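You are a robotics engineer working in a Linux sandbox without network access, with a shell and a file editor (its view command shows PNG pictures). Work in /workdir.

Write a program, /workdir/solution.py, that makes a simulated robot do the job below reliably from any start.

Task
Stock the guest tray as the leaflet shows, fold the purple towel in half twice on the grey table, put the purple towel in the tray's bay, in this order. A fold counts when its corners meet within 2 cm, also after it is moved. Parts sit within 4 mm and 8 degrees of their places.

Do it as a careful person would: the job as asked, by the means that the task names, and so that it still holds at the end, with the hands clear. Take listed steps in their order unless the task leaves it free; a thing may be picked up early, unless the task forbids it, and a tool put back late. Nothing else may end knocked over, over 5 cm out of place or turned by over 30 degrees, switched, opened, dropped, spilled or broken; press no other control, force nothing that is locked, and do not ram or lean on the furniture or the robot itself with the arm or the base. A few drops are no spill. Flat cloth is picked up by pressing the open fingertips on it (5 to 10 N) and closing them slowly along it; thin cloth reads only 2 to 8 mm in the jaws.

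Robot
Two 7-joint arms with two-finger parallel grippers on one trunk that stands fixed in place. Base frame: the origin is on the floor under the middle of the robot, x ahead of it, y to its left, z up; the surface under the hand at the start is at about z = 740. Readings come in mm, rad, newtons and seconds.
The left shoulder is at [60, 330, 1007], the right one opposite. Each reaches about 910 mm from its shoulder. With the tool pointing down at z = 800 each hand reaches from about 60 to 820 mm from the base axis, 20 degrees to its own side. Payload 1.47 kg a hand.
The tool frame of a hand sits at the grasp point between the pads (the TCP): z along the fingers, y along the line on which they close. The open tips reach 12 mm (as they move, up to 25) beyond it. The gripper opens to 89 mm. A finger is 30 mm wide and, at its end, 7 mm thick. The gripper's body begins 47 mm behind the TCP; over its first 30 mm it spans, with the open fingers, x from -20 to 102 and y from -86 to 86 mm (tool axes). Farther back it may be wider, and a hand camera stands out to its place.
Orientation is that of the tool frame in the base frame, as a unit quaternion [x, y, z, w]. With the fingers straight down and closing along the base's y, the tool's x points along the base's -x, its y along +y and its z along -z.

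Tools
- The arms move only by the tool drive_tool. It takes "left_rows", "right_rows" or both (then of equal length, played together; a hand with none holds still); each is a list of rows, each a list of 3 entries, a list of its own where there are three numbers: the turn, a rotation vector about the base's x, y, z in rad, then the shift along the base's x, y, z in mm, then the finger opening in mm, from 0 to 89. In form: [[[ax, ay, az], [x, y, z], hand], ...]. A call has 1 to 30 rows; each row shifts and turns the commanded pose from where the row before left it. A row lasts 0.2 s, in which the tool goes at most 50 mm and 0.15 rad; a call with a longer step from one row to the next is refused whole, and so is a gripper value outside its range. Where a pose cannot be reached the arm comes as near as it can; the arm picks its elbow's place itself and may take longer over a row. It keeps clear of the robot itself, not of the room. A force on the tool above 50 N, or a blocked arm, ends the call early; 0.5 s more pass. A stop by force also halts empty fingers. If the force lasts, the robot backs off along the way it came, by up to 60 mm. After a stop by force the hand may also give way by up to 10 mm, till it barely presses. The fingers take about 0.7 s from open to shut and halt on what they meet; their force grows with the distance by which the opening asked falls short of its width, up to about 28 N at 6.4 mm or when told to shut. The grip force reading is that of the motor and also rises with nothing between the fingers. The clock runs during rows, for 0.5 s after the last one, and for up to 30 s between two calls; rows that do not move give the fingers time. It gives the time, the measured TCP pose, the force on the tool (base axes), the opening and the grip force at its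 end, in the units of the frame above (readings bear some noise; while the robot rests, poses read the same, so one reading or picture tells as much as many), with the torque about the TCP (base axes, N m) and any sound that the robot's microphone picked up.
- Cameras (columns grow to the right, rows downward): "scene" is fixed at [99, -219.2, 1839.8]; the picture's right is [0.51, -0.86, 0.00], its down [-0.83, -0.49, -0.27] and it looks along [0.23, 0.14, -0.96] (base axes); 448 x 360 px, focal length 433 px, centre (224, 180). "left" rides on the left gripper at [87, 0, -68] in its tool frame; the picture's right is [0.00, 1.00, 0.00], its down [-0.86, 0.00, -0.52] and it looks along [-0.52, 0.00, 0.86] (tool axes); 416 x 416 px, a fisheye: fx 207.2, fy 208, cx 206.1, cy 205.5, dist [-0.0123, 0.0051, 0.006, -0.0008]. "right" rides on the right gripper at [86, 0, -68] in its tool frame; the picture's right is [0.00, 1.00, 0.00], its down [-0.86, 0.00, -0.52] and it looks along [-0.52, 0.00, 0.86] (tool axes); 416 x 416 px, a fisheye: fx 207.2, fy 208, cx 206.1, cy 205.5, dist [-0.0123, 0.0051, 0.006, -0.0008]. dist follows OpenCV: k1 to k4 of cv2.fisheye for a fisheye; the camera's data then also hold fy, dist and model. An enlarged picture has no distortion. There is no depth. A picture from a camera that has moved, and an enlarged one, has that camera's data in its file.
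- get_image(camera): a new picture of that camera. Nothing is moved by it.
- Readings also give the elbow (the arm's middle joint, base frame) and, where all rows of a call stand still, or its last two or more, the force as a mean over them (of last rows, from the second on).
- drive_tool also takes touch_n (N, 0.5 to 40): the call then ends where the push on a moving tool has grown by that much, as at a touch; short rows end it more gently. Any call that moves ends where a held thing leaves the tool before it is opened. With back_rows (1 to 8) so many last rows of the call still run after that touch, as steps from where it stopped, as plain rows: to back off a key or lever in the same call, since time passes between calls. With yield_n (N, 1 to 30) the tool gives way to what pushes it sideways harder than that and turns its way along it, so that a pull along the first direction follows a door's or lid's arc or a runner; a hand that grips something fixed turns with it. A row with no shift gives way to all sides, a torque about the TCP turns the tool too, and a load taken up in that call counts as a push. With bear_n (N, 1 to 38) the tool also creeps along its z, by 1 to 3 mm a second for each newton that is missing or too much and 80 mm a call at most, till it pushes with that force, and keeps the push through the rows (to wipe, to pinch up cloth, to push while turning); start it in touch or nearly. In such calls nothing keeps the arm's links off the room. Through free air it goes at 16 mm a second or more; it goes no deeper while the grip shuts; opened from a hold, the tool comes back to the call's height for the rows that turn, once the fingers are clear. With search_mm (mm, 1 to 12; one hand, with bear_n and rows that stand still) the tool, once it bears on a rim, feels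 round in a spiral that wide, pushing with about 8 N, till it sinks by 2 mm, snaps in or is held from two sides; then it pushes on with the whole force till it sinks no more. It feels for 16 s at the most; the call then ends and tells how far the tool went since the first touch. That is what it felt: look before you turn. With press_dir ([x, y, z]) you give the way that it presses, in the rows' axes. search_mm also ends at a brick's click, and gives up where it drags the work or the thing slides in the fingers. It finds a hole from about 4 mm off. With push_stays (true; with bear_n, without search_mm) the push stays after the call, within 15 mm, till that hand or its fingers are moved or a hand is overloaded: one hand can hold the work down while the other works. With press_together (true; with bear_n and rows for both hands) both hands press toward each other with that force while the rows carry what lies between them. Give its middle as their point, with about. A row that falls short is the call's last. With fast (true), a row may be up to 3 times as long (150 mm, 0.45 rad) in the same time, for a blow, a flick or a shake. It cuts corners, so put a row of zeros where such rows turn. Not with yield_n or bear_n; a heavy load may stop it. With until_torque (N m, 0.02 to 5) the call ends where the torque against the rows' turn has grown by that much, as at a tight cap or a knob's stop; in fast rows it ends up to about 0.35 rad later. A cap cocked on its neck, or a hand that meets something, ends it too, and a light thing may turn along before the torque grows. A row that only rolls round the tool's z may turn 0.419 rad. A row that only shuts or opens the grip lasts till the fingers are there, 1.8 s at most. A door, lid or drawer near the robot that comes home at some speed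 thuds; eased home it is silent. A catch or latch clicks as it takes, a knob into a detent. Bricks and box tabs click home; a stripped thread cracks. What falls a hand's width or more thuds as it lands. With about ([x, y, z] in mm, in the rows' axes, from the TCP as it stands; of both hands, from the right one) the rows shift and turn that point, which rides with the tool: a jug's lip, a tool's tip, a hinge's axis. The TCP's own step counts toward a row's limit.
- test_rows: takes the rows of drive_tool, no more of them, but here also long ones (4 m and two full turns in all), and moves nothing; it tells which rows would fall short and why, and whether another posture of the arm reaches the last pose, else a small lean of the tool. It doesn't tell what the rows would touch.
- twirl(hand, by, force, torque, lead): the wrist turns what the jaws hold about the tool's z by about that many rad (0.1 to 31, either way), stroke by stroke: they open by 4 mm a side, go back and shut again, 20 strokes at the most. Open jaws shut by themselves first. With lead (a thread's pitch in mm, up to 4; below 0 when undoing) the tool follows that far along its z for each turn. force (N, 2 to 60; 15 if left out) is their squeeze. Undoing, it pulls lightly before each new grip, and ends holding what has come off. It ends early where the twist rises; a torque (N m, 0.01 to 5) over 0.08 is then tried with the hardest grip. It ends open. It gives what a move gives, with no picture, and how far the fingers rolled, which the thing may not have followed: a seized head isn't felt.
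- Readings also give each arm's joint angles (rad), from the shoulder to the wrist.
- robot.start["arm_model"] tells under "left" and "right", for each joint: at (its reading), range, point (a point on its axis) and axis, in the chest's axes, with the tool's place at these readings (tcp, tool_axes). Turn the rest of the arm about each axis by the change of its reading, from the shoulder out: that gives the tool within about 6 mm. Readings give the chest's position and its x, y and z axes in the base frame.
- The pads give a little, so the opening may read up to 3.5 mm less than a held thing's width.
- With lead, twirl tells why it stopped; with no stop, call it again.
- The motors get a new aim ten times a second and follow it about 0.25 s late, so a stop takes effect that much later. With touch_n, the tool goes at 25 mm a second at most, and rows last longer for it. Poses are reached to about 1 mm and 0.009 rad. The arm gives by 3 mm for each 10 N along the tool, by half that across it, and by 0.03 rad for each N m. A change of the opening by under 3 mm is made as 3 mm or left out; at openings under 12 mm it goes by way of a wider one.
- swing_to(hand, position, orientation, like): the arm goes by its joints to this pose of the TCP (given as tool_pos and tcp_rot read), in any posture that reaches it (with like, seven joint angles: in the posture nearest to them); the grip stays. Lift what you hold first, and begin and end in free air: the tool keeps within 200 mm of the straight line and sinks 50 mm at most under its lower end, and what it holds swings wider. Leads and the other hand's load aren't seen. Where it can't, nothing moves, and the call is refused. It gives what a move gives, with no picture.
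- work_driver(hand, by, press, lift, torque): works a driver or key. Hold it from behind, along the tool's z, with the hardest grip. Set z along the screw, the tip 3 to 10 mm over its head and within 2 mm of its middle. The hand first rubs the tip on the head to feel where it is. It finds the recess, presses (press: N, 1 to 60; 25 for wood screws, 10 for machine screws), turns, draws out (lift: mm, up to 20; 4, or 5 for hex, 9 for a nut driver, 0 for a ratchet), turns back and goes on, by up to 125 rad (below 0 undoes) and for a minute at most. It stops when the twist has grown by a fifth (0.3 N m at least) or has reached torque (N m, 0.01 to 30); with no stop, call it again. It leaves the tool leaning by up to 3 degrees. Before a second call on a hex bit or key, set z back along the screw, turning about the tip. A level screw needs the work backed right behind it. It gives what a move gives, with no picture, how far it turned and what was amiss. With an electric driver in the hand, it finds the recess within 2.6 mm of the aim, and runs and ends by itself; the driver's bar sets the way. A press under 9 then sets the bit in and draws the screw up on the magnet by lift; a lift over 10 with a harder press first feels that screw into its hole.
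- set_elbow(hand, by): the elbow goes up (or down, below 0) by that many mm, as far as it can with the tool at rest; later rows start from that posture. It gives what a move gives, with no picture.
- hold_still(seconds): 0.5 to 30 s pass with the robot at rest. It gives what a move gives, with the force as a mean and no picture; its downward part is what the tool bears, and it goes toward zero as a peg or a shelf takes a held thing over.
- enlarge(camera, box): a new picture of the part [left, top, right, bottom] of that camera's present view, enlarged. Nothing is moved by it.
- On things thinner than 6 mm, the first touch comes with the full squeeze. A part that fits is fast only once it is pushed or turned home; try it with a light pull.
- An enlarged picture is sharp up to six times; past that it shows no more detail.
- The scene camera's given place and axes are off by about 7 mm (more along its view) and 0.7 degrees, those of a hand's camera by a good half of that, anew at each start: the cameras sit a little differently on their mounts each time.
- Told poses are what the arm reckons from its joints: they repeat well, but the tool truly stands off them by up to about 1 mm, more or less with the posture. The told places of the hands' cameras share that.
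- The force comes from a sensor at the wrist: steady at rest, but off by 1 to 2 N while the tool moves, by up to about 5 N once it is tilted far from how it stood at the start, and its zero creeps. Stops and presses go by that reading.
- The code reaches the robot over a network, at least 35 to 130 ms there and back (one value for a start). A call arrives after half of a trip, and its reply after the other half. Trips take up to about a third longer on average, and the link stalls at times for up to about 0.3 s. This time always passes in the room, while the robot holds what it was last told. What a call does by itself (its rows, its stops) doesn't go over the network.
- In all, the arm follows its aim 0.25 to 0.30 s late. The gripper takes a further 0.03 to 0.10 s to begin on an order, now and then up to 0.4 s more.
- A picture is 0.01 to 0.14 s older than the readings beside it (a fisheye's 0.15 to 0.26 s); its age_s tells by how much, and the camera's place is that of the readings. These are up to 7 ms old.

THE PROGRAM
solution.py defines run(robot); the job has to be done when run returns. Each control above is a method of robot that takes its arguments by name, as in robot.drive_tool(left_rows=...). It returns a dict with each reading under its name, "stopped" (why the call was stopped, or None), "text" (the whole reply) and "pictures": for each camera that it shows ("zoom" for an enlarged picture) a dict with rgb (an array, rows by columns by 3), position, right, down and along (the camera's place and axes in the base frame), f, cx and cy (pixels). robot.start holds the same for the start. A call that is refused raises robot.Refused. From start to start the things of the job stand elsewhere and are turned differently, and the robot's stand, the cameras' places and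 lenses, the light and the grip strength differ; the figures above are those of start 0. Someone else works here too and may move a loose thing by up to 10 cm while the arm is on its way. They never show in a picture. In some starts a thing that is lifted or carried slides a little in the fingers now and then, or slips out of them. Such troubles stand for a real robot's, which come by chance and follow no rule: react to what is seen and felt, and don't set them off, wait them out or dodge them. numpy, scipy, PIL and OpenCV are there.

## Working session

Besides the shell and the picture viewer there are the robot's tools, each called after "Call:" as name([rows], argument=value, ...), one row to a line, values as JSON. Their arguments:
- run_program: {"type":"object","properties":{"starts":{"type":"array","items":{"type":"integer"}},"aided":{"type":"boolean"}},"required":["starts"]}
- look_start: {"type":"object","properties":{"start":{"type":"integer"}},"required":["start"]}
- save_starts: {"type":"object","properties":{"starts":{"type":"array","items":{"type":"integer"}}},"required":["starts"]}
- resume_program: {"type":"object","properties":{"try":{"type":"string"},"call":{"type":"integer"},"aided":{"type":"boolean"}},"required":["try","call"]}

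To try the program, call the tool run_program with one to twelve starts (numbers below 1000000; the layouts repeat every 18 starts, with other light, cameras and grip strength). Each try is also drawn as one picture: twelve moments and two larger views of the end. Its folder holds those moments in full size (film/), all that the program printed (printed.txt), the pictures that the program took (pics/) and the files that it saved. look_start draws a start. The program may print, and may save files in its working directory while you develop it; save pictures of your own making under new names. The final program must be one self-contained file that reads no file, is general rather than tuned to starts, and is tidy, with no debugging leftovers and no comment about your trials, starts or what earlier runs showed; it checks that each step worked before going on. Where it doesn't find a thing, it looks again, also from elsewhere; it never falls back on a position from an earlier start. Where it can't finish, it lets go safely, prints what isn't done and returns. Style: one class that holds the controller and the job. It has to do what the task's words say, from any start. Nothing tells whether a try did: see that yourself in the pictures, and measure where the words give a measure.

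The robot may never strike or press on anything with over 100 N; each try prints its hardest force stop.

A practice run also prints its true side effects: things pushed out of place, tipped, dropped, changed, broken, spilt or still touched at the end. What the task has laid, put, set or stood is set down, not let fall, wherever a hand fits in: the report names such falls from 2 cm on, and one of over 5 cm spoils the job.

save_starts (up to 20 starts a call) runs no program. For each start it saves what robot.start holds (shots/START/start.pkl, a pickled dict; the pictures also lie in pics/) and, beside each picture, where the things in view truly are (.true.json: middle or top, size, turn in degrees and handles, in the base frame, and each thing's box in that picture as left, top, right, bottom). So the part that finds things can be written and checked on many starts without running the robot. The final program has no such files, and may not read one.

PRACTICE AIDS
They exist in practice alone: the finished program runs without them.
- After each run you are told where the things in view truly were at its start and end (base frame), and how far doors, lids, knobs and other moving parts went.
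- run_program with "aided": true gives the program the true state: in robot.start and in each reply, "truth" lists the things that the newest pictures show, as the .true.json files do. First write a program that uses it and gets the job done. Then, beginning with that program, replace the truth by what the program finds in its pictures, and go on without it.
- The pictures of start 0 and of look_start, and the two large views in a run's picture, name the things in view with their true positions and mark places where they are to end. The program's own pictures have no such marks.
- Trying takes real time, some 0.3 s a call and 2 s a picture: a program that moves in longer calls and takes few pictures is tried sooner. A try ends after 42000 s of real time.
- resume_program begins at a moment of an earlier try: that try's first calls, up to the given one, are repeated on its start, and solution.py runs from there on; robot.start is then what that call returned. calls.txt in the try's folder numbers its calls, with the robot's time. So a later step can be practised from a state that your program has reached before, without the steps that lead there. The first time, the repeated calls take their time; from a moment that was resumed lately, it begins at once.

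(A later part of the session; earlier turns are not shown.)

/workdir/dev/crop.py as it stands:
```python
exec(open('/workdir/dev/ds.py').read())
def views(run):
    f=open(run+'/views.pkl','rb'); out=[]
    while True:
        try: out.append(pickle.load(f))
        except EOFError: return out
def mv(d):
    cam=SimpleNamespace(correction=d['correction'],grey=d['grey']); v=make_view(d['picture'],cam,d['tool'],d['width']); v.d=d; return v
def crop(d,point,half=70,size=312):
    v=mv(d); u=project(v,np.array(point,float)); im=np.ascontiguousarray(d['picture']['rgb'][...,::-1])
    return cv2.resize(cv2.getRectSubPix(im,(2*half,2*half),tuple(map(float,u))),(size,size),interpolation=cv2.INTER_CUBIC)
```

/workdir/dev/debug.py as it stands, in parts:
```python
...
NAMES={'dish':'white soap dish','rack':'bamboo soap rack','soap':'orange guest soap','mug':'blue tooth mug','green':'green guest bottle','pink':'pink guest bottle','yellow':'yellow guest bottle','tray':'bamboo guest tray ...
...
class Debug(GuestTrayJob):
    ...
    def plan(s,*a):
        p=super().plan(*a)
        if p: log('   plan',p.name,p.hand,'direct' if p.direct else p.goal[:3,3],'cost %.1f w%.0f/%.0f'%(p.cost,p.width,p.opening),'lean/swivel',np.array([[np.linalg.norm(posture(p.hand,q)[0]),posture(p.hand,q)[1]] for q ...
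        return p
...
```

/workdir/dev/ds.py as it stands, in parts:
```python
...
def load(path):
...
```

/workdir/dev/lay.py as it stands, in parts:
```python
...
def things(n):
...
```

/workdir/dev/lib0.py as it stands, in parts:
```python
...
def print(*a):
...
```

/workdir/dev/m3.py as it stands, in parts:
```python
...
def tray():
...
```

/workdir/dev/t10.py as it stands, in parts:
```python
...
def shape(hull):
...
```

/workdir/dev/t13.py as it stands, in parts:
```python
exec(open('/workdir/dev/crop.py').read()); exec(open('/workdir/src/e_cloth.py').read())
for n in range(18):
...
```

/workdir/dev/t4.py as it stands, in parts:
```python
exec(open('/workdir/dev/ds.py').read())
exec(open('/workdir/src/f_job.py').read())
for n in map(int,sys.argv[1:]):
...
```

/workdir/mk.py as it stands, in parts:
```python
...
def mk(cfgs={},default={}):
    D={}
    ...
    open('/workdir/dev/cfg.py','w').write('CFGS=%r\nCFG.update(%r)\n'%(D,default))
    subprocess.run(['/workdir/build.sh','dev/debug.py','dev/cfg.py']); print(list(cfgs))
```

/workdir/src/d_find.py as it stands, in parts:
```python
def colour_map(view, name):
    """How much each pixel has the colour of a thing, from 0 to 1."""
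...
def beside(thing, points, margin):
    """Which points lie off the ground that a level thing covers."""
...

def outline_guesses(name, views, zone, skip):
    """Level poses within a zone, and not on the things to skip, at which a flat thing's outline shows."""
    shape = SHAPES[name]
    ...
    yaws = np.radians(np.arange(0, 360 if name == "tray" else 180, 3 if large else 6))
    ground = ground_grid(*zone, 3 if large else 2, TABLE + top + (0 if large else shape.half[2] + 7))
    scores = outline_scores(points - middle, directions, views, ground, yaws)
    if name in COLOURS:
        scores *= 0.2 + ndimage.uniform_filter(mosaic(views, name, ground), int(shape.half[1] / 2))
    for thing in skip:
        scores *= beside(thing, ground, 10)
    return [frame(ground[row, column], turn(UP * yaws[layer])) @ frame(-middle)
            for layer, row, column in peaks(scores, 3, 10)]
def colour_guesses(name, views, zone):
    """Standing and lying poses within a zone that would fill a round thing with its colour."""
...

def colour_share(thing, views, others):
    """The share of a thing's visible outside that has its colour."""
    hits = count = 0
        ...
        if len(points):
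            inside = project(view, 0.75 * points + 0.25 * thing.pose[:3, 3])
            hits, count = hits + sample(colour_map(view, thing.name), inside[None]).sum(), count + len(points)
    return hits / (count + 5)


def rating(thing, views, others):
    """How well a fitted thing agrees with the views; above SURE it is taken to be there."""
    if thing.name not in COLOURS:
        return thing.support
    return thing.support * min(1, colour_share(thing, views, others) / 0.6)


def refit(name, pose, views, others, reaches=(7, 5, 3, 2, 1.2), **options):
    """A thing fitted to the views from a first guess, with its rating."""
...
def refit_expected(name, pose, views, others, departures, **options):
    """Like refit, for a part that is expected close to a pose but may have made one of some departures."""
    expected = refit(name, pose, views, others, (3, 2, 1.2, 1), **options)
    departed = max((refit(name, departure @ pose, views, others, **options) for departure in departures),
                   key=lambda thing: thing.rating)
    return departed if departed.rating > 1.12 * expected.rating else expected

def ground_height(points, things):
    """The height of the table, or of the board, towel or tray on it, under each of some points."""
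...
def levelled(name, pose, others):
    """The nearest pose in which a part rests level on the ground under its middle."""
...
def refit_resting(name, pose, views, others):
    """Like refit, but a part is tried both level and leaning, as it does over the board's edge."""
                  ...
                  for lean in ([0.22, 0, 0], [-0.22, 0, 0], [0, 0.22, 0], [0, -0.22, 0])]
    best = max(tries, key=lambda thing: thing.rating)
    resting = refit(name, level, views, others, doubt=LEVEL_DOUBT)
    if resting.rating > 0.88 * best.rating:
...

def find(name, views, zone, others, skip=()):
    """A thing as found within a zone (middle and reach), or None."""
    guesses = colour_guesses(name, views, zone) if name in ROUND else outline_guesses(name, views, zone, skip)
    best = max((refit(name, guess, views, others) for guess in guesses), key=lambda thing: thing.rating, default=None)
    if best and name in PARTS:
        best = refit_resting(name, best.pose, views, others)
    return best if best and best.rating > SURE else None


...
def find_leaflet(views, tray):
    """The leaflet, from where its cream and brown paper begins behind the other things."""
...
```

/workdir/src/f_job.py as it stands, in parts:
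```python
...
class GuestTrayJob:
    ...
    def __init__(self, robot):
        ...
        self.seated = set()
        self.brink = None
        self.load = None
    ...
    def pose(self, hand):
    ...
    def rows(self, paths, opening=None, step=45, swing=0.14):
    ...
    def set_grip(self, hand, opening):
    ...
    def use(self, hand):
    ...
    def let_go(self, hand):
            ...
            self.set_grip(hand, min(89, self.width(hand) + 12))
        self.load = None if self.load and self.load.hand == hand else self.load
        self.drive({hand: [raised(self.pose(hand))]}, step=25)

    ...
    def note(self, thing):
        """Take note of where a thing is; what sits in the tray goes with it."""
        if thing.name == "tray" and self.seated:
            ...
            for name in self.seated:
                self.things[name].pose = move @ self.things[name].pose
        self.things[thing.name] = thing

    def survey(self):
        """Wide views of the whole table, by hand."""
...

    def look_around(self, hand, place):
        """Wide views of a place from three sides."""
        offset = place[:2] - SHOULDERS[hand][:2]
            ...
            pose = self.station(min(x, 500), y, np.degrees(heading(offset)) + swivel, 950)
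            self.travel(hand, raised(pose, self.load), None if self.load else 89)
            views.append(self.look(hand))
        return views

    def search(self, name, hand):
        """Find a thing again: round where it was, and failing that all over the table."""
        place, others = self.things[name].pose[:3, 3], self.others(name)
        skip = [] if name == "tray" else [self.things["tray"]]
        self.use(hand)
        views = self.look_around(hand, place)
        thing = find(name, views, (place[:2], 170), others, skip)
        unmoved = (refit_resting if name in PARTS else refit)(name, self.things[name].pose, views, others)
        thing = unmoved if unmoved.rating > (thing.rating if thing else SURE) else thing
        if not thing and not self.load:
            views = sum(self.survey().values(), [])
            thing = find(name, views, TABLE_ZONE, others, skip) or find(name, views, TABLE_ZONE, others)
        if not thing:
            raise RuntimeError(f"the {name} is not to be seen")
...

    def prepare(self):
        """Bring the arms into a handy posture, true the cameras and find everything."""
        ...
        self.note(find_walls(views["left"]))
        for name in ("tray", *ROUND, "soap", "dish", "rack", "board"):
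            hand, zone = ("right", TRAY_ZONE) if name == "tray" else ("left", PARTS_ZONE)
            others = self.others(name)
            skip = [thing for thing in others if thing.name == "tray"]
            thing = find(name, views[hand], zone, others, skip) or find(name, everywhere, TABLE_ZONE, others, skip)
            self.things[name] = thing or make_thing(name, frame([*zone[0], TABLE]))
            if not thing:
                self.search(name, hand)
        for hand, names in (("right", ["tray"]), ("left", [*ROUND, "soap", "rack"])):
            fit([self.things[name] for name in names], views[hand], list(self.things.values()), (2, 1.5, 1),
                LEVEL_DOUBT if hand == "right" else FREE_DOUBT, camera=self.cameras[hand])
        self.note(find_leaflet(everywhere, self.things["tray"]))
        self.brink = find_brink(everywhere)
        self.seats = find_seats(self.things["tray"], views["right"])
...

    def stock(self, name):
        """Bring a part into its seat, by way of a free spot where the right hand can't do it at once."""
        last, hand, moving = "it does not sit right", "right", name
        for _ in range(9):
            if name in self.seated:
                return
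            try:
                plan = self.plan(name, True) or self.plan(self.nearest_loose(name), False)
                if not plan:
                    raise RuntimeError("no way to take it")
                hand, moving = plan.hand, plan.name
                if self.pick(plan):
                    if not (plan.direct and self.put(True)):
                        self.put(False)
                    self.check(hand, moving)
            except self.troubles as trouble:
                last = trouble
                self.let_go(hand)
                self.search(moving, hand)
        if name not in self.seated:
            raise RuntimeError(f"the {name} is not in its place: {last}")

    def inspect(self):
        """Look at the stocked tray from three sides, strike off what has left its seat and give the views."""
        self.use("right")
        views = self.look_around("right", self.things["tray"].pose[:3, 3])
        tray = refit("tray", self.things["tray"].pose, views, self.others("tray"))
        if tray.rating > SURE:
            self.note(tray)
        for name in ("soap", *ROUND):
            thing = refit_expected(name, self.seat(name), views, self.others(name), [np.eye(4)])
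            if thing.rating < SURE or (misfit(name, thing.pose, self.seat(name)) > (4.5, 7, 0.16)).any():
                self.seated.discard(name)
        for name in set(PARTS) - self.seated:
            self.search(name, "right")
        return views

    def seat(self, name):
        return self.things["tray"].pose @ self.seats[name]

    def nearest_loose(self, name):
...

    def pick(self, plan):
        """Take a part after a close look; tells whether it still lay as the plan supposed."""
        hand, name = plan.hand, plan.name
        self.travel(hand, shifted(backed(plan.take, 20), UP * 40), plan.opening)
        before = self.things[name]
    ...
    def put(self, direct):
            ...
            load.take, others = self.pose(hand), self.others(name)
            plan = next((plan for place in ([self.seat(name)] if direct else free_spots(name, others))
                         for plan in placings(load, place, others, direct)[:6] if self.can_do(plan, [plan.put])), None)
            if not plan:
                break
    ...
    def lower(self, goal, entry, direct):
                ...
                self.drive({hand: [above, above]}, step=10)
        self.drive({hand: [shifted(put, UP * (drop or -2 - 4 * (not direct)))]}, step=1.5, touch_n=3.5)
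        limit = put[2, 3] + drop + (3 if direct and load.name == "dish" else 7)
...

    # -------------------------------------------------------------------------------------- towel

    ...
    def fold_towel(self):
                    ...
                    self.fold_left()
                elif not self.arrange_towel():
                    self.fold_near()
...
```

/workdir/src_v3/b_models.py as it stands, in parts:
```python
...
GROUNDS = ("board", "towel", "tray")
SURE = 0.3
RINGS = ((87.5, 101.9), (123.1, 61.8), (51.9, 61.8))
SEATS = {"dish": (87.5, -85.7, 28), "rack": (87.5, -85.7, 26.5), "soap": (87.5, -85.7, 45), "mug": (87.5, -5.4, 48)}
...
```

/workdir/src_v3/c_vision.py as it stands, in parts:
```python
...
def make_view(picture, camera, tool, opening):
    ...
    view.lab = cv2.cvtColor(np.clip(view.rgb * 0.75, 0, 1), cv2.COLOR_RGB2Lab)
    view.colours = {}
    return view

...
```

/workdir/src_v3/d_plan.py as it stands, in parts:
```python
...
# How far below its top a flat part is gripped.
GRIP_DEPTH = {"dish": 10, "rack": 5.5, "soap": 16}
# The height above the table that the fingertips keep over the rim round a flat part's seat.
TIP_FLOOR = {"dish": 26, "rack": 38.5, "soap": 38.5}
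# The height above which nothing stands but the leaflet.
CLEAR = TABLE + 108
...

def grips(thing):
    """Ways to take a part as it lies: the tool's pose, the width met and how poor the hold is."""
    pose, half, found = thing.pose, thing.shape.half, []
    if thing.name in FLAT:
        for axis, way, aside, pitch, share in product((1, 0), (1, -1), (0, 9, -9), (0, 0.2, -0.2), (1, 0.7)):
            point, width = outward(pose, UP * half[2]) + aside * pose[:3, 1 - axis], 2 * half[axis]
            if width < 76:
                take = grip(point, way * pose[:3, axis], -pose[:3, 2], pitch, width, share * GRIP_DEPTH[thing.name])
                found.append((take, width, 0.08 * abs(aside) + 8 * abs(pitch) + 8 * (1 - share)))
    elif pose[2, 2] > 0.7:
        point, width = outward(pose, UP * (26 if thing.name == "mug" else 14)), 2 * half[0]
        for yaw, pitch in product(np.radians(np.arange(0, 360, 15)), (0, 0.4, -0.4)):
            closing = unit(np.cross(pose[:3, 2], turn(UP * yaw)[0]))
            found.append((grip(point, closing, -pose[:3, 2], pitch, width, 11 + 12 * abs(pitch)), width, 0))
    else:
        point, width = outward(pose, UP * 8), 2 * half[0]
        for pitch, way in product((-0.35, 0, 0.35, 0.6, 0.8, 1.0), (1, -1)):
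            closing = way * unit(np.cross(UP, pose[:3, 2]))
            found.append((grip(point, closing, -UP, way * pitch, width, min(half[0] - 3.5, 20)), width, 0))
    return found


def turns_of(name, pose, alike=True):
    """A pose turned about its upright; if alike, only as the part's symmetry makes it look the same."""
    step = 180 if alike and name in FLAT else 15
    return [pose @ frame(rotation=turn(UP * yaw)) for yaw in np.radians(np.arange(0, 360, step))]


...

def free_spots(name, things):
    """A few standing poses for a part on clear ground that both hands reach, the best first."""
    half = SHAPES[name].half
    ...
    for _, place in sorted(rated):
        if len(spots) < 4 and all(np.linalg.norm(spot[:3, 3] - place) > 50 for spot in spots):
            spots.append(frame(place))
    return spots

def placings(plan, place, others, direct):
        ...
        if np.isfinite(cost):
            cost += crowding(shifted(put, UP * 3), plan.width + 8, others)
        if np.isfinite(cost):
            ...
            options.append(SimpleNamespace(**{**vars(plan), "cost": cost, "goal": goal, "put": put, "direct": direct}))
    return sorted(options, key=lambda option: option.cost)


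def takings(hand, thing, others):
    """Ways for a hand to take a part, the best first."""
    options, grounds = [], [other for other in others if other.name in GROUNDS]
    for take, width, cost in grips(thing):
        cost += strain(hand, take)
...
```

View /workdir/v/a.png

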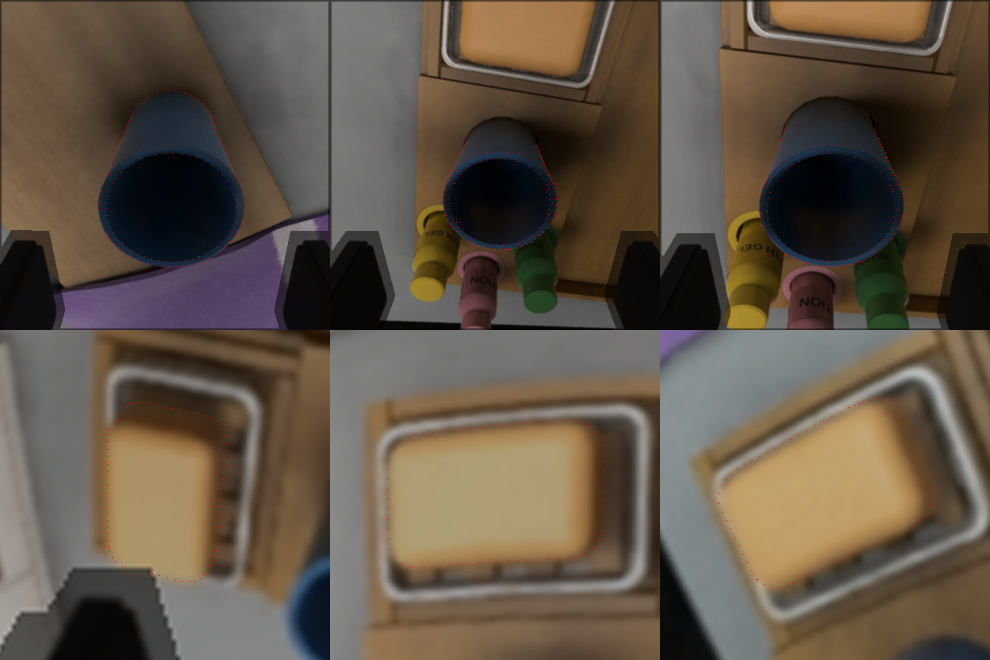

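```bash
cd /workdir && rm -rf src_v4 && cp -r src src_v4 && python3 - <<'E'
import re
def sub(f,a,b):
    s=open(f).read(); assert s.count(a)==1,(f,a,s.count(a)); open(f,'w').write(s.replace(a,b))
# --- vision
sub('src/c_vision.py',"""    view.colours = {}
""","""    view.exposed = ((view.lab[..., 0] > 5) & (rgb.max(2) < 240)).astype(np.float32)
    view.colours = {}
""")
f='src/d_find.py'
sub(f,'''    """The share of a thing's visible outside that has its colour."""''','''    """The share of a thing's visible outside that has its colour, glare and deep shade left aside."""''')
sub(f,"""            inside = project(view, 0.75 * points + 0.25 * thing.pose[:3, 3])
            hits, count = hits + sample(colour_map(view, thing.name), inside[None]).sum(), count + len(points)
    return hits / (count + 5)
""","""            inside = project(view, 0.75 * points + 0.25 * thing.pose[:3, 3])[None]
            hits += sample(colour_map(view, thing.name) * view.exposed, inside).sum()
            count += sample(view.exposed, inside).sum()
    return (hits + 2) / (count + 5)
""")
sub(f,'''def outline_guesses(name, views, zone, skip):
    """Level poses within a zone, and not on the things to skip, at which a flat thing's outline shows."""''','''def outline_guesses(name, views, zone, others):
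    """Level poses within a zone at which a flat thing's outline shows."""''')
sub(f,"""    ground = ground_grid(*zone, 3 if large else 2, TABLE + top + (0 if large else shape.half[2] + 7))
""","""    ground = ground_grid(*zone, 3 if large else 2, TABLE + top)
    if not large:
        heights = ground_height(ground.reshape(-1, 3), others).reshape(ground.shape[:2])
        ground[..., 2] += shape.half[2] + np.maximum(heights - TABLE, 7)
""")
sub(f,"""    for thing in skip:
        scores *= beside(thing, ground, 10)
""","""    for thing in others:
        if thing.name == "leaflet":
            scores *= inward(thing.pose, ground)[..., 0] < -12
        elif thing.name == "tray" and large:
            scores *= beside(thing, ground, 10)
""")
sub(f,'''def find(name, views, zone, others, skip=()):
    """A thing as found within a zone (middle and reach), or None."""
    guesses = colour_guesses(name, views, zone) if name in ROUND else outline_guesses(name, views, zone, skip)
    best = max((refit(name, guess, views, others) for guess in guesses), key=lambda thing: thing.rating, default=None)
    if best and name in PARTS:
        best = refit_resting(name, best.pose, views, others)
    return best if best and best.rating > SURE else None
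''','''def best_of(things):
    return max(things, key=lambda thing: thing.rating)


def find(name, views, zone, others, hints=()):
    """A thing as found within a zone (middle and reach) or at one of some likely poses; see its rating."""
    if name in ROUND:
        guesses = [levelled(name, guess, others) for guess in colour_guesses(name, views, zone)]
    else:
        guesses = outline_guesses(name, views, zone, others)
    found = [refit(name, guess, views, others) for guess in guesses] or [make_thing(name, frame([*zone[0], TABLE]))]
    best = refit_resting(name, best_of(found).pose, views, others) if name in PARTS else best_of(found)
    return best_of([best, *(refit(name, hint, views, others) for hint in hints)])
''')
sub(f,"""    departed = max((refit(name, departure @ pose, views, others, **options) for departure in departures),
                   key=lambda thing: thing.rating)
""","""    departed = best_of(refit(name, departure @ pose, views, others, **options) for departure in departures)
""")
sub(f,"    best = max(tries, key=lambda thing: thing.rating)\n","    best = best_of(tries)\n")
sub('src/b_models.py',"SURE = 0.3\n","# Ratings above which a thing is taken to be there, and above which there is no need to look further.\nSURE, PLAIN = 0.3, 0.48\n")
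E
cat > dev/t15.py <<'E'
exec(open('/workdir/dev/crop.py').read())
def ctx(d,name): return [make_thing(k,p) for k,p in d['things'].items() if k!=name]
def tru(d,name):
    T=d['truth'].get(NAMES[name]); return T and (T['centre'],T['yaw'],T['tilt'])
for s,ns,name in ((1,(26,27,28),'rack'),(4,None,'rack')):
    D=views('runs/027_start%d'%s)
    if ns is None: ns=(24,25,26)
    print([(k,D[k]['hand'],round(D[k]['clock'])) for k in range(ns[0]-2,ns[-1]+3)])
    V=[mv(D[k]) for k in ns]; d=D[ns[-1]]; seat=d['things']['tray']@frame(SEATS[name]); t0=time.process_time()
    t=find(name,V,(d['things'][name][:2,3],170),ctx(d,name),[seat]); print(s,t.pose[:3,3],t.rating,tru(d,name),'cpu',time.process_time()-t0)
# false seats in the empty tray
for s in range(12):
    D=views('runs/027_start%d'%s); d=D[13]; V=[mv(x) for x in D[1:13] if x['hand']=='right'][:3]; out=[]
    for name in PARTS:
        seat=d['things']['tray']@frame(SEATS.get(name) or (*RINGS[0],48))
        t=find(name,V,(seat[:2,3],170),[o for o in ctx(d,name) if o.name not in PARTS],[seat]); out.append('%s %.2f'%(name,t.rating)+('*' if np.linalg.norm((t.pose-d['things'][name])[:3,3])<8 else ''))
    print(s,*out)
E
OMP_NUM_THREADS=1 python3 dev/t15.py
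```

```text
[(24, 'right', 170), (25, 'right', 173), (26, 'right', 184), (27, 'right', 188), (28, 'right', 192), (29, 'left', 204), (30, 'right', 204)]
1 [ 542.26 -546.    778.59] 0.565243020038898 ([541.0, -547.0, 779.0], 136.0, 15) cpu 1.3830280019999999
[(22, 'left', 159), (23, 'right', 174), (24, 'right', 195), (25, 'right', 199), (26, 'right', 202), (27, 'left', 214), (28, 'right', 214)]
4 [388.13 202.06 762.71] 0.15443540606880996 ([361.0, -445.0, 767.0], -95.0, 0) cpu 1.062666547
0 dish 0.37 rack 0.28 soap 0.31 yellow 0.01 pink 0.06 green 0.01 mug 0.00
1 dish 0.30 rack 0.43 soap 0.27 yellow 0.15 pink 0.23 green 0.04 mug 0.00
2 dish 0.40 rack 0.32 soap 0.21 yellow 0.13 pink 0.04 green 0.06 mug 0.00
3 dish 0.42 rack 0.38 soap 0.27 yellow 0.03 pink 0.02 green 0.06 mug 0.00
4 dish 0.38 rack 0.26 soap 0.36 yellow 0.05 pink 0.06 green 0.11 mug 0.00
5 dish 0.42 rack 0.16 soap 0.33 yellow 0.05 pink 0.04 green 0.06 mug 0.00
6 dish 0.40 rack 0.27 soap 0.37 yellow 0.12 pink 0.06 green 0.09 mug 0.00
7 dish 0.42 rack 0.21 soap 0.30 yellow 0.04 pink 0.04 green 0.05 mug 0.00
8 dish 0.39 rack 0.24 soap 0.29 yellow 0.04 pink 0.04 green 0.05 mug 0.01
9 dish 0.34 rack 0.24 soap 0.35 yellow 0.04 pink 0.04 green 0.06 mug 0.00
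10 dish 0.36 rack 0.33 soap 0.28 yellow 0.05 pink 0.05 green 0.04 mug 0.00
11 dish 0.51 rack 0.23 soap 0.39 yellow 0.08 pink 0.05 green 0.01 mug 0.00
```

```bash
cd /workdir && python3 - <<'E'
def sub(f,a,b):
    s=open(f).read(); assert s.count(a)==1,(f,a,s.count(a)); open(f,'w').write(s.replace(a,b))
f='src/d_find.py'
sub(f,'''def colour_share(thing, views, others):
    """The share of a thing's visible outside that has its colour, glare and deep shade left aside."""''','''def colour_share(thing, colour, views, others):
    """The share of a thing's visible outside that has a colour, glare and deep shade left aside."""''')
sub(f,"sample(colour_map(view, thing.name) * view.exposed","sample(colour_map(view, colour) * view.exposed")
sub(f,'''    if thing.name not in COLOURS:
        return thing.support
    return thing.support * min(1, colour_share(thing, views, others) / 0.6)
''','''    share = colour_share(thing, thing.name, views, others) if thing.name in COLOURS else 1
    if thing.name == "dish":
        share = 1 - colour_share(thing, "board", views, others)
    return thing.support * min(1, share / 0.6)
''')
sub('dev/t15.py',"t=find(name,V,(d['things'][name][:2,3],170)","t=find(name,V,(seat[:2,3],170)")
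E
cat >> dev/t15.py <<'E'
import re
R={}
for s in range(12):
    D=views('runs/027_start%d'%s); N=[]; f=open('runs/027_start%d/notes.pkl'%s,'rb')
    while True:
        try: N.append(pickle.load(f))
        except EOFError: break
    for n in N:
        if n['name'] in('dish','soap','mug') and n['n']>12 and not D[n['n']]['picture'].get('model'):
            d=D[n['n']]; t=refit(n['name'],n['pose'],[mv(d)],ctx(d,n['name']),(1.2,1)); R.setdefault(n['name'],[]).append((t.rating,t.rating/(t.support+1e-9)))
for k,v in R.items(): print(k,len(v),np.sort(np.array(v)[:,0])[:10],np.sort(np.array(v)[:,1])[:10])
E
OMP_NUM_THREADS=1 python3 dev/t15.py | cut -c1-170 | awk 'NR==4||NR>16{print} NR>4&&NR<=16{printf "%s ",$3}'
```

```text
4 [ 220.44 -295.78  756.66] 0.2328521258675986 ([361.0, -445.0, 767.0], -95.0, 0) cpu 0.642913965
0.04 0.12 0.31 0.00 0.32 0.26 0.38 0.05 0.33 0.21 0.00 0.17 dish 99 [0.41 0.42 0.42 0.44 0.46 0.46 0.47 0.47 0.48 0.48] [1. 1. 1. 1. 1. 1. 1. 1. 1. 1.]
soap 59 [0.48 0.56 0.57 0.6  0.61 0.61 0.61 0.61 0.63 0.64] [0.72 0.9  0.94 0.94 0.95 0.96 1.   1.   1.   1.  ]
mug 50 [0.57 0.62 0.62 0.63 0.64 0.65 0.65 0.66 0.66 0.68] [0.76 1.   1.   1.   1.   1.   1.   1.   1.   1.  ]
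```

```bash
cd /workdir && cat > dev/t16.py <<'E'
exec(open('/workdir/dev/crop.py').read())
def ctx(d,name): return [make_thing(k,p) for k,p in d['things'].items() if k!=name]
for s in (0,2,3,6,7,8,10,11):
    D=views('runs/027_start%d'%s); N=[]; f=open('runs/027_start%d/notes.pkl'%s,'rb')
    while True:
        try: N.append(pickle.load(f))
        except EOFError: break
    T=D[-1]['truth']; R=D[-1]['things']['tray'][:3,:3]; c=lambda T,n: np.array(T[NAMES[n]]['centre'])
    out='%d final-dish rack %s soap %s |'%(s,((c(T,'rack')-c(T,'dish'))@R)[:2].round(1),((c(T,'soap')-c(T,'dish'))@R)[:2].round(1))
    for name in ('rack','soap'):
        i=[k for k,n in enumerate(N[:-1]) if n['name']==name and N[k+1]['name']=='tray' and N[k+1]['n']==n['n']+1 and n['n']>13][-1]
        d=D[N[i]['n']]; tray=N[i+1]['pose']; seat=tray@frame(SEATS['dish']); others=[o for o in ctx(d,'dish') if o.name!=name]+[make_thing(name,N[i]['pose'])]
        t=refit('dish',seat,[mv(d)],others,(3,2,1.2,1),doubt=LEVEL_DOUBT); tr=d['truth']
        ep=N[i]['pose'][:3,3]-c(tr,name)
        out+=' %s: by tray %s by dish %s r%.2f'%(name,((seat[:3,3]-c(tr,'dish')-ep)@R)[:2].round(1),((t.pose[:3,3]-c(tr,'dish')-ep)@R)[:2].round(1),t.rating)
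    print(out)
E
OMP_NUM_THREADS=1 python3 dev/t16.py | sed 's/  */ /g'
```

```text
0 final-dish rack [-0.1 1. ] soap [-2.2 1.7] | rack: by tray [-0.3 1. ] by dish [0.5 0.2] r0.69 soap: by tray [-0.5 -1.2] by dish [-0.3 -2.3] r0.48
2 final-dish rack [1. 0.] soap [-1. -1.] | rack: by tray [0.7 0.8] by dish [0.6 0.2] r0.53 soap: by tray [-0. -1.8] by dish [ 0.1 -2.2] r0.25
3 final-dish rack [-0.5 0.9] soap [-0.1 2.2] | rack: by tray [-0.8 -0.5] by dish [-0.3 -1.5] r0.53 soap: by tray [-0.9 2.5] by dish [-0.6 1.4] r0.09Traceback (most recent call last):
  File "/workdir/dev/t16.py", line 11, in <module>
    i=[k for k,n in enumerate(N[:-1]) if n['name']==name and N[k+1]['name']=='tray' and N[k+1]['n']==n['n']+1 and n['n']>13][-1]
      ~~~~~~~~~~~~~~~~~~~~~~~~~~~~~~~~~~~~~~~~~~~~~~~~~~~~~~~~~~~~~~~~~~~~~~~~~~~~~~~~~~~~~~~~~~~~~~~~~~~~~~~~~~~~~~~~~~~~~~^^^^
IndexError: list index out of range
```

```bash
cd /workdir && grep -h "inspect soap" runs/027_start*/out.txt | awk '{$1="";$2="";printf "%s;",$0}' | sed 's/  */ /g'; echo; grep -h -B1 "misfit" runs/027_start*/out.txt | grep -A1 " soap " | grep misfit | grep -v "\[ *[0-9][0-9][0-9]" | sed 's/  */ /g' | tr '\n' ';'; echo;  grep -h -B1 "misfit" runs/027_start*/out.txt | grep -A1 " rack " | grep misfit | grep -v "\[ *[0-9][0-9][0-9]" | sed 's/  */ /g' | tr '\n' ';'
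```

```text
 r0.28 [3. 1. 0.1]; r0.25 [1.7 0.2 2.1]; r0.27 [1.8 0.7 1.2]; r0.43 [0.9 5.5 8.3]; r0.41 [ 1.9 4.8 11.6]; r0.39 [1.9 0.4 3.5]; r0.55 [0.5 0.8 2. ]; r0.54 [0.2 0.7 3.9]; r0.37 [3.6 0.7 4.6]; r0.27 [3.6 0.7 3.7]; r0.26 [4.2 0.8 3.9]; r0.23 [3.3 1. 2.7]; r0.29 [2.7 0.4 2.2]; r0.44 [2.6 1.7 1.2]; r0.45 [2.3 0.8 4.1]; r0.54 [2.4 2.4 1.4]; r0.59 [1.8 1. 4.9]; r0.55 [1.7 1. 0.6];
 misfit [0.9 1.4 2.4] True; misfit [0.7 1.2 0.6] True; misfit [1.1 2.2 4. ] True; misfit [0.4 1.6 0.4] True; misfit [0.3 1.9 0.6] True; misfit [0.7 1.1 1.4] True; misfit [0.5 0.5 0.7] True; misfit [1. 1. 0.8] True; misfit [0.9 0.7 0.7] True; misfit [1.1 0.9 0.5] True; misfit [0.9 0.7 0.3] True; misfit [0.6 1.3 0.4] True; misfit [0.3 1.7 0.8] True;
 misfit [0.5 0.7 0.7] True; misfit [1.5 0.5 1.5] True; misfit [1.4 1.6 0.2] True; misfit [1.9 1. 1.5] True; misfit [0.7 0.7 1.2] True; misfit [3.3 0.4 0.5] False; misfit [1. 1. 1.6] True; misfit [2.3 1.8 0.3] True;
```

```bash
cd /workdir && python3 - <<'E'
def sub(f,a,b):
    s=open(f).read(); assert s.count(a)==1,(f,a,s.count(a)); open(f,'w').write(s.replace(a,b))
def between(f,a,b,new):
    s=open(f).read(); i=s.index(a); j=s.index(b,i); open(f,'w').write(s[:i]+new+s[j:])
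f='src/f_job.py'
sub(f,'''        self.load = None if self.load and self.load.hand == hand else self.load
''','''        if self.load and self.load.hand == hand:
            name, below, self.load = self.load.name, self.pose(hand) @ self.load.hold, None
            if name in PARTS:
                self.things[name].pose = levelled(name, below, self.others(name))
''')
sub(f,'''        """Take note of where a thing is; what sits in the tray goes with it."""''','''        """Take note of where a thing is; what sits in the tray goes with it, or is struck off if it has left."""''')
sub(f,'''                self.things[name].pose = move @ self.things[name].pose
''','''                self.things[name].pose = move @ self.things[name].pose
        if thing.name in self.seated and (misfit(thing.name, thing.pose, self.seat(thing.name)) > PLAY[thing.name]).any():
            self.seated.remove(thing.name)
''')
sub(f,'''    def look_around(self, hand, place):
        """Wide views of a place from three sides."""''','''    def look_around(self, hand, place, close=()):
        """Wide views of a place from three sides, and enlarged ones of some things."""''')
sub(f,'''            self.travel(hand, raised(pose, self.load), None if self.load else 89)
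            views.append(self.look(hand))
''','''            self.travel(hand, raised(pose, self.load), None if self.load else 89)
            views += [self.look(hand, thing) for thing in (None, *close)]
''')
between(f,"    def search(self","    def prepare(",'''    def search(self, name, hand):
        """Find a thing again: round where it was, and if that leaves doubt all over the table."""
        pose, others = self.things[name].pose, self.others(name)
        hints = [pose, self.seat(name)] if name in self.seats else [pose]
        self.use(hand)
        thing = find(name, self.look_around(hand, pose[:3, 3]), (pose[:2, 3], 170), others, hints)
        if thing.rating < PLAIN and not self.load:
            thing = best_of([thing, find(name, sum(self.survey().values(), []), TABLE_ZONE, others, hints)])
        if thing.rating < SURE:
            raise RuntimeError(f"the {name} is not to be seen")
        self.note(thing)

''')
between(f,"        for name in (\"tray\", *ROUND, \"soap\", \"dish\"","        for hand, names in ((",'''        for name in ("tray", *ROUND, "soap", "dish", "rack", "board"):
            hand, zone = ("right", TRAY_ZONE) if name == "tray" else ("left", PARTS_ZONE)
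            thing = find(name, views[hand], zone, self.others(name))
            if thing.rating < SURE:
                thing = best_of([thing, find(name, everywhere, TABLE_ZONE, self.others(name))])
            self.note(thing)
            if thing.rating < SURE:
                self.search(name, hand)
            if name == "tray":
                self.note(find_leaflet(everywhere, self.things["tray"]))
''')
sub(f,'''        self.note(find_leaflet(everywhere, self.things["tray"]))
        self.brink''','''        self.brink''')
between(f,"    def stock(self","    def pick(",'''    def stock(self, name):
        """Bring a part into its seat, by way of a free spot where the right hand can't do it at once."""
        last, hand = "it does not sit right", "right"
        for _ in range(10):
            if name in self.seated:
                return
            moving = name
            try:
                plan = self.plan(name, True) or self.plan_room(name)
                hand, moving = plan.hand, plan.name
                if self.pick(plan):
                    if not (plan.direct and self.put(True)):
                        self.put(False)
                    self.check(hand, moving)
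            except self.troubles as trouble:
                last = trouble
                self.let_go(hand)
                self.search(moving, hand)
        if name not in self.seated:
            raise RuntimeError(f"the {name} is not in its place: {last}")

    def inspect(self):
        """Look at the stocked tray from three sides, strike off what has left its seat and give the views."""
        self.use("right")
        views = self.look_around("right", self.things["tray"].pose[:3, 3], [self.things["soap"]])
        tray = refit("tray", self.things["tray"].pose, views, self.others("tray"))
        if tray.rating > SURE:
            self.note(tray)
        for name in ("soap", *ROUND):
            thing = refit_expected(name, self.seat(name), views, self.others(name), [np.eye(4)])
            if thing.rating < SURE or (misfit(name, thing.pose, self.seat(name)) > 1.4 * PLAY[name]).any():
                self.search(name, "right")
        return views

    def seat(self, name):
        return self.things["tray"].pose @ self.seats[name]

    def plan(self, name, to_seat, keep_off=()):
        """The best way to take a part and to set it down in its seat or at a free spot, or None."""
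        others = self.others(name)
        takes = [take for hand in HANDS for take in takings(hand, self.things[name], others)[:10]]
        plans = [plan for take in takes if to_seat and take.hand == "right"
                 for plan in placings(take, self.seat(name), others, True)[:2]]
        for spot in free_spots(name, others, [self.things[name], *keep_off]) or [None]:
            if spot is not None:
                plans += [plan for take in takes for plan in placings(take, spot, others, False)[:1]]
            for plan in sorted(plans, key=lambda plan: plan.cost)[:20]:
                self.use(plan.hand)
                if self.can_do(plan, [plan.take, plan.put]):
                    return plan
            plans = []
        return None

    def plan_room(self, name):
        """A plan to move away a loose part that keeps the hands from another."""
        thing = self.things[name]
        apart = {other: np.linalg.norm((self.things[other].pose - thing.pose)[:2, 3])
                 for other in set(PARTS) - self.seated - {name}}
        for other in sorted(apart, key=apart.get):
            plan = apart[other] < 140 and self.plan(other, False, [thing])
            if plan:
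                return plan
        raise RuntimeError("no way to take it")

''')
sub(f,'''            plan = next((plan for place in ([self.seat(name)] if direct else free_spots(name, others))
                         for plan in placings(load, place, others, direct)[:6] if self.can_do(plan, [plan.put])), None)
''','''            places = [self.seat(name)] if direct else [frame(load.goal[:3, 3])] * (not load.direct) + free_spots(name, others)
            plan = next((plan for place in places for plan in placings(load, place, others, direct)[:6]
                         if self.can_do(plan, [plan.put])), None)
''')
between(f,"        self.drive({hand: [shifted(put, UP * (drop or","    # -------------------------------------------------------------------------------------- towel",'''        below = shifted(put, UP * (drop or -2 - 4 * (not direct)))
        limit = put[2, 3] + drop + (3 if direct and load.name == "dish" else 7)
        self.drive({hand: [below]}, step=1.5, touch_n=3.5)
        if direct and load.name in ("dish", *ROUND):
            if self.pose(hand)[2, 3] > limit:
                self.drive({hand: [shifted(below, -UP * 2)]}, step=1, touch_n=9)
            if self.pose(hand)[2, 3] > limit:
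                self.feel(hand)
        if self.pose(hand)[2, 3] > limit:
            self.drive({hand: [above]}, step=10)
            return False
        self.set_grip(hand, load.width + load.slack / 2)
        self.load, self.things[load.name].pose = None, goal
        self.seated |= {load.name} if direct else set()
        self.drive({hand: [backed(self.pose(hand), 20), shifted(backed(self.pose(hand), 20), UP * 40)]}, step=15)
        return True

    def feel(self, hand):
        """Feel round for the hole on whose rim the held part bears."""
        self.reading = self.robot.drive_tool(**{hand + "_rows": self.rows({hand: [self.pose(hand)] * 2})[hand]},
                                             bear_n=8, search_mm=3, press_dir=[0, 0, -1])

    def check(self, hand, name):
        """Look at a part that was set down, and at the tray if it is to sit there."""
        self.set_grip(hand, 89)
        views = [self.look(hand, self.things[name], 25)]
        if name in self.seated:
            self.measure_tray(hand, "deck", views)
        pose = self.things[name].pose
        tilts = [pose @ frame(UP * 4, turn(lean)) @ inverse(pose)
                 for lean in ([0, 0, 0], [0.2, 0, 0], [-0.2, 0, 0], [0, 0.15, 0], [0, -0.15, 0])]
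        thing = refit_expected(name, pose, views, self.others(name), tilts)
        if thing.rating < SURE:
            raise RuntimeError(f"the {name} is not where it was set down")
        self.note(thing)

''')
sub(f,"shifted(backed(plan.take, 20), UP * 40), plan.opening)","shifted(backed(plan.take, 20), UP * 40), plan.width + plan.slack)")
sub(f,'''        for _ in range(9):
            try:
                folds = self.look_at_towel()''','''        for attempt in range(8):
            try:
                folds = self.look_at_towel()''')
sub(f,"elif not self.arrange_towel():","elif attempt > 2 or not self.arrange_towel():")
f='src/d_plan.py'
sub(f,'GRIP_DEPTH = {"dish": 10, "rack": 5.5, "soap": 16}','GRIP_DEPTH = {"dish": 10, "rack": 7, "soap": 16}')
sub(f,"# The height above which nothing","""# How far a part may be from its seat, sideways, in height and in angle.
PLAY = {name: np.array([3.2, 4, 0.11] if name in ("rack", "soap") else [4.5, 4.5, 0.12]) for name in PARTS}
# The height above which nothing""")
between(f,"def grips(thing):","def turns_of(",'''def grips(thing):
    """Ways to take a part as it lies: the tool's pose, the width met, the most room round it and how poor the hold is."""
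    pose, half, found = thing.pose, thing.shape.half, []
    if thing.name in FLAT:
        top = outward(pose, UP * half[2])
        for axis, way, aside, pitch, share in product((1, 0), (1, -1), (0, 9, -9), (0, 0.2, -0.2, 0.4, -0.4), (1, 0.7)):
            width, depth = 2 * half[axis], share * GRIP_DEPTH[thing.name]
            if share == 1 or abs(pitch) < 0.3:
                take = grip(top + aside * pose[:3, 1 - axis], way * pose[:3, axis], -pose[:3, 2], pitch, width, depth)
                found.append((take, width, 89 - width, 0.08 * abs(aside) + 8 * abs(pitch) + 8 * (1 - share) + 9 * (width > 76)))
        if thing.name == "rack":
            found += [(grip(top, way * pose[:3, 0], -pose[:3, 2], 0, 30, 4), 30, 3.5, 9) for way in (1, -1)]
    elif pose[2, 2] > 0.7:
        point, width = outward(pose, UP * (26 if thing.name == "mug" else 14)), 2 * half[0]
        for yaw, pitch in product(np.radians(np.arange(0, 360, 15)), (0, 0.4, -0.4)):
            closing = unit(np.cross(pose[:3, 2], turn(UP * yaw)[0]))
            found.append((grip(point, closing, -pose[:3, 2], pitch, width, 11 + 12 * abs(pitch)), width, 16, 0))
    else:
        point, width = outward(pose, UP * 8), 2 * half[0]
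        for pitch, way, roll in product((-0.35, 0, 0.35, 0.6, 0.8, 1.0), (1, -1), (0, 0.3, -0.3)):
            down = turn(pose[:3, 2] * roll) @ -UP
            closing, depth = way * unit(np.cross(pose[:3, 2], down)), min(half[0] - 3.5, 20) - 20 * abs(roll)
            found.append((grip(point, closing, down, way * pitch, width, depth), width, 16, 25 * abs(roll)))
    return found


''')
sub(f,'''def free_spots(name, things):
    """A few standing poses for a part on clear ground that both hands reach, the best first."""''','''def free_spots(name, things, keep_off=()):
    """A few standing poses for a part on clear ground that both hands reach, the best first."""''')
sub(f,"        if len(spots) < 4 and all(np.linalg.norm(spot[:3, 3] - place) > 50 for spot in spots):",
"""        apart = [np.linalg.norm(pose[:3, 3] - place) for pose in spots + [thing.pose for thing in keep_off]]
        if len(spots) < 4 and all(each > (50 if index <= len(spots) else 150) for index, each in enumerate(apart)):""")
sub(f,"cost += crowding(shifted(put, UP * 3), plan.width + 8, others)","cost += crowding(shifted(put, UP * 3), plan.width + plan.slack / 2, others)")
between(f,"    for take, width, cost in grips(thing):","    return sorted(options, key=lambda option: option.cost)\n\n\ndef raised",'''    for take, width, room, cost in grips(thing):
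        cost += strain(hand, take)
        if np.isfinite(cost):
            cost, slack = min((cost + crowding(take, width + slack, others) + (16 - slack) / 6, slack)
                              for slack in {min(16, room), min(10, room)})
        if np.isfinite(cost) and np.isfinite(crowding(shifted(take, UP), width, grounds)):
            options.append(SimpleNamespace(name=thing.name, hand=hand, cost=cost, take=take, width=width, slack=slack,
                                           hold=inverse(take) @ thing.pose))
''')
sub('dev/debug.py',"%(p.cost,p.width,p.opening)","%(p.cost,p.width,p.slack)")
E
grep -n "free_spots" src/*.py
```

```text
src/d_plan.py:153:def free_spots(name, things, keep_off=()):
src/f_job.py:296:        for spot in free_spots(name, others, [self.things[name], *keep_off]) or [None]:
src/f_job.py:372:            places = [self.seat(name)] if direct else [frame(load.goal[:3, 3])] * (not load.direct) + free_spots(name, others)
```

```bash
cd /workdir && cat > dev/ed.py <<'E'
def sub(f,a,b):
    s=open(f).read(); assert s.count(a)==1,(f,a,s.count(a)); open(f,'w').write(s.replace(a,b))
def between(f,a,b,new):
    s=open(f).read(); i=s.index(a); j=s.index(b,i); open(f,'w').write(s[:i]+new+s[j:])
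A,B,C,D,P,E,F=['/workdir/src/'+n+'.py' for n in 'a_geometry b_models c_vision d_find d_plan e_cloth f_job'.split()]
E
python3 - <<'X'
exec(open('/workdir/dev/ed.py').read())
sub(P,'''def free_spots(name, things, keep_off=()):
    """A few standing poses for a part on clear ground that both hands reach, the best first."""''','''def free_spots(name, things, shunned):
    """A few standing poses for a part on clear ground that both hands reach, the best first.

    shunned gives poses to stay away from, each with a distance.
    """''')
between(P,"        apart = [np.linalg.norm(pose","    return spots",'''        if len(spots) < 4 and all(np.linalg.norm(pose[:3, 3] - place) > apart for pose, apart in shunned):
            spots.append(frame(place))
            shunned = [*shunned, (spots[-1], 50)]
''')
sub(F,"def plan(self, name, to_seat, keep_off=()):","def plan(self, name, to_seat, shunned=()):")
sub(F,'''        others = self.others(name)
        takes = [take''','''        others, shunned = self.others(name), [*shunned, (self.things[name].pose, 50)]
        takes = [take''')
sub(F,"free_spots(name, others, [self.things[name], *keep_off]) or","free_spots(name, others, shunned) or")
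sub(F,'''[plan.take, plan.put]):
                    return plan''','''[plan.take, plan.put]):
                    plan.shunned = shunned
                    return plan''')
sub(F,"self.plan(other, False, [thing])","self.plan(other, False, [(thing.pose, 150)])")
sub(F,"[frame(load.goal[:3, 3])] * (not load.direct) + free_spots(name, others)","free_spots(name, others, load.shunned)")
X
cat > dev/t17.py <<'E'
exec(open('/workdir/dev/crop.py').read())
D=views('runs/027_start9'); d=D[16]; things={k:make_thing(k,p) for k,p in d['things'].items()}
for name,z in (('dish',749),('rack',744.5),('soap',753),('pink',754)):
  for y in (490,520):
    out=[]
    for yaw in (0,26,60,90):
        t=make_thing(name,frame((381,y,z),turn(UP*np.radians(yaw))@(turn([0,np.pi/2,0]) if name=='pink' else np.eye(3)))); t0=time.process_time()
        o=takings('left',t,[x for k,x in things.items() if k in('walls','board','leaflet','tray')])
        out.append('%d: %s'%(yaw,'%.1f w%.0f l%.1f'%(o[0].cost,o[0].width,np.linalg.norm(posture('left',o[0].take)[0])) if o else None))
    print(name,y,out,'cpu %.1f'%(time.process_time()-t0))
E
OMP_NUM_THREADS=1 python3 dev/t17.py
```

```text
dish 490 ['0: 13.7 w85 l0.2', '26: 7.1 w56 l0.4', '60: 3.7 w56 l0.2', '90: 2.7 w56 l0.2'] cpu 0.1
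dish 520 ['0: 16.1 w85 l0.4', '26: 15.3 w85 l0.4', '60: 7.5 w56 l0.4', '90: 5.1 w56 l0.4'] cpu 0.1
rack 490 ['0: 2.7 w70 l0.2', '26: 2.1 w70 l0.2', '60: 3.6 w44 l0.2', '90: 2.7 w44 l0.2'] cpu 0.1
rack 520 ['0: 5.1 w70 l0.4', '26: 4.3 w70 l0.4', '60: 7.5 w44 l0.4', '90: 5.1 w44 l0.4'] cpu 0.1
soap 490 ['0: 2.7 w62 l0.2', '26: 2.1 w62 l0.2', '60: 3.8 w40 l0.2', '90: 2.7 w40 l0.2'] cpu 0.1
soap 520 ['0: 5.1 w62 l0.4', '26: 4.3 w62 l0.4', '60: 7.5 w40 l0.4', '90: 5.1 w40 l0.4'] cpu 0.1
pink 490 ['0: 8.4 w28 l0.3', '26: 3.1 w28 l0.3', '60: 2.9 w28 l0.3', '90: 1.6 w28 l0.3'] cpu 0.1
pink 520 ['0: 8.7 w28 l0.3', '26: 10.1 w28 l0.3', '60: 3.8 w28 l0.3', '90: 1.8 w28 l0.3'] cpu 0.1
```

```bash
cd /workdir && for r in runs/026_start* runs/027_start*; do s=${r#runs/0}; h=$(grep -o "HALF.*" $r/out.txt | head -1 | sed 's/HALF //; s/left//; s/right//; s/\.//g; s/  */ /g'); f=$(grep "SPREAD" $r/out.txt | grep -v BAY | head -1 | sed 's/.*\] *0, *0/0,0/; s/ at .*//; s/, */,/g; s/  */ /g'); w=$(grep -o "hold \[(.*" $r/out.txt | tail -1 | cut -c7-12); b=$(grep "BAY" $r/out.txt | tail -1 | sed 's/.*\] *0, *0/0,0/; s/ at .*BAY/ /; s/, */,/g; s/\.//g; s/  */ /g; s/c0.*turn/t/'); [ -n "$f" ] && echo "${s/_start/:} $h | $f | $w | $b"; done
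```

```text
26:10  [ 7 13 8] [-6 14 15] top 19 | 0,0,3 5,12,7 3,7,16 10,4,30 top 38 SPREAD 13 | (16.8, | 0,0,10 9,9,16 3,-1,22 12,-2,36 top 62 SPREAD 14 mid [-43 28 27] t 6
26:107  [ 2 10 9] [-7 11 9] top 18 | 0,0,3 1,9,8 6,15,13 10,5,24 top 31 SPREAD 17 | (8.4,  | 
26:12  [ 4 11 9] [-7 13 10] top 19 | 0,0,3 3,10,7 1,8,13 6,0,28 top 35 SPREAD 11 | (14.3, | 0,0,10 5,7,15 -1,4,20 8,-5,31 top 57 SPREAD 14 mid [-74 -28 26] t 1
26:125  [ 1 7 10] [-6 9 10] top 17 | 0,0,3 1,6,8 3,7,14 0,-8,27 top 35 SPREAD 16 | (14.8, | 0,0,10 6,0,16 8,1,22 12,-14,32 top 53 SPREAD 20 mid [-47 25 24] t -2
26:13  [6 9 9] [-6 12 9] top 17 | 0,0,3 4,7,8 4,11,13 7,0,27 top 37 SPREAD 13 | (13.5, | 0,0,10 4,-5,16 0,1,20 2,-13,33 top 54 SPREAD 16 mid [-46 25 26] t -1
26:14  [ 1 5 11] [-4 9 11] top 16 | 0,0,3 0,3,9 2,5,15 3,-7,27 top 37 SPREAD 13 | (15.2, | 0,0,10 4,2,16 5,2,21 10,-10,33 top 64 SPREAD 15 mid [-72 -29 26] t -1
26:17  [4 7 9] [-5 9 9] top 16 | 0,0,3 3,6,8 3,9,13 5,-1,27 top 36 SPREAD 11 | (14.8, | 0,0,10 2,0,16 0,2,21 9,-10,32 top 59 SPREAD 16 mid [-76 -31 26] t -2
26:3  [ 6 12 9] [-6 15 11] top 18 | 0,0,3 5,11,8 3,0,15 7,-3,28 top 37 SPREAD 15 | (14.4, | 0,0,10 3,9,15 1,-4,22 13,-3,30 top 67 SPREAD 16 mid [-68 -38 30] t 1
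26:35  [ 3 9 10] [-8 11 11] top 18 | 0,0,3 2,7,8 4,7,14 7,-1,28 top 35 SPREAD 11 | (8.8,  | 0,0,12 2,16,11 6,24,18 2,13,41 top 54 SPREAD 25 mid [-111 -20 30] t 94
26:53  [ 2 8 10] [-9 10 10] top 19 | 0,0,3 1,8,8 5,14,15 13,5,24 top 33 SPREAD 15 | (13.2, | 0,0,10 -1,-2,16 -4,0,21 7,-11,31 top 53 SPREAD 17 mid [-71 -24 24] t -8
26:71  [4 8 9] [-5 10 9] top 15 | 0,0,3 3,7,7 4,11,15 3,-1,26 top 38 SPREAD 13 | (15.2, | 0,0,10 2,5,15 -4,6,21 -1,-5,32 top 59 SPREAD 12 mid [-68 -29 26] t -6
26:89  [ 2 8 10] [-7 11 9] top 18 | 0,0,3 0,9,8 4,12,15 5,1,27 top 34 SPREAD 13 | (13.7, | 0,0,20 9,-9,18 -1,-3,33 3,-19,45 top 53 SPREAD 20 mid [-69 -27 25] t -9
27:10  [ 2 8 10] [-7 10 9] top 19 | 0,0,3 1,6,8 0,3,15 2,-3,27 top 34 SPREAD 10 | (13.3, | 0,0,19 -19,-21,14 -23,-24,20 -11,-35,29 top 63 SPREAD 37 mid [-65 -15 27] t -5
27:11  [ 0 7 10] [-9 9 9] top 19 | 0,0,3 0,7,8 -3,19,12 1,13,23 top 35 SPREAD 19 | (13.2, | 0,0,10 1,1,15 -12,12,16 0,3,32 top 62 SPREAD 18 mid [-61 -12 29] t -0
27:2  [ 3 11 8] [-6 12 9] top 18 | 0,0,3 3,10,5 3,26,5 7,26,23 top 39 SPREAD 28 | (15.2, | 0,0,10 4,8,13 0,23,14 13,24,28 top 52 SPREAD 28 mid [-64 -7 25] t 10
27:3  [4 8 8] [-5 10 8] top 15 | 0,0,3 3,7,8 4,12,17 3,0,27 top 39 SPREAD 14 | (12.8, | 0,0,22 -1,-16,16 -10,-16,21 -5,-32,33 top 58 SPREAD 33 mid [-63 -14 26] t -7
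27:8  [ 2 9 11] [-5 13 11] top 15 | 0,0,3 1,8,8 -3,0,15 0,-4,28 top 33 SPREAD 13 | (13.2, | 0,0,10 0,15,14 -7,0,21 16,-2,31 top 52 SPREAD 24 mid [-60 -14 23] t 4
```

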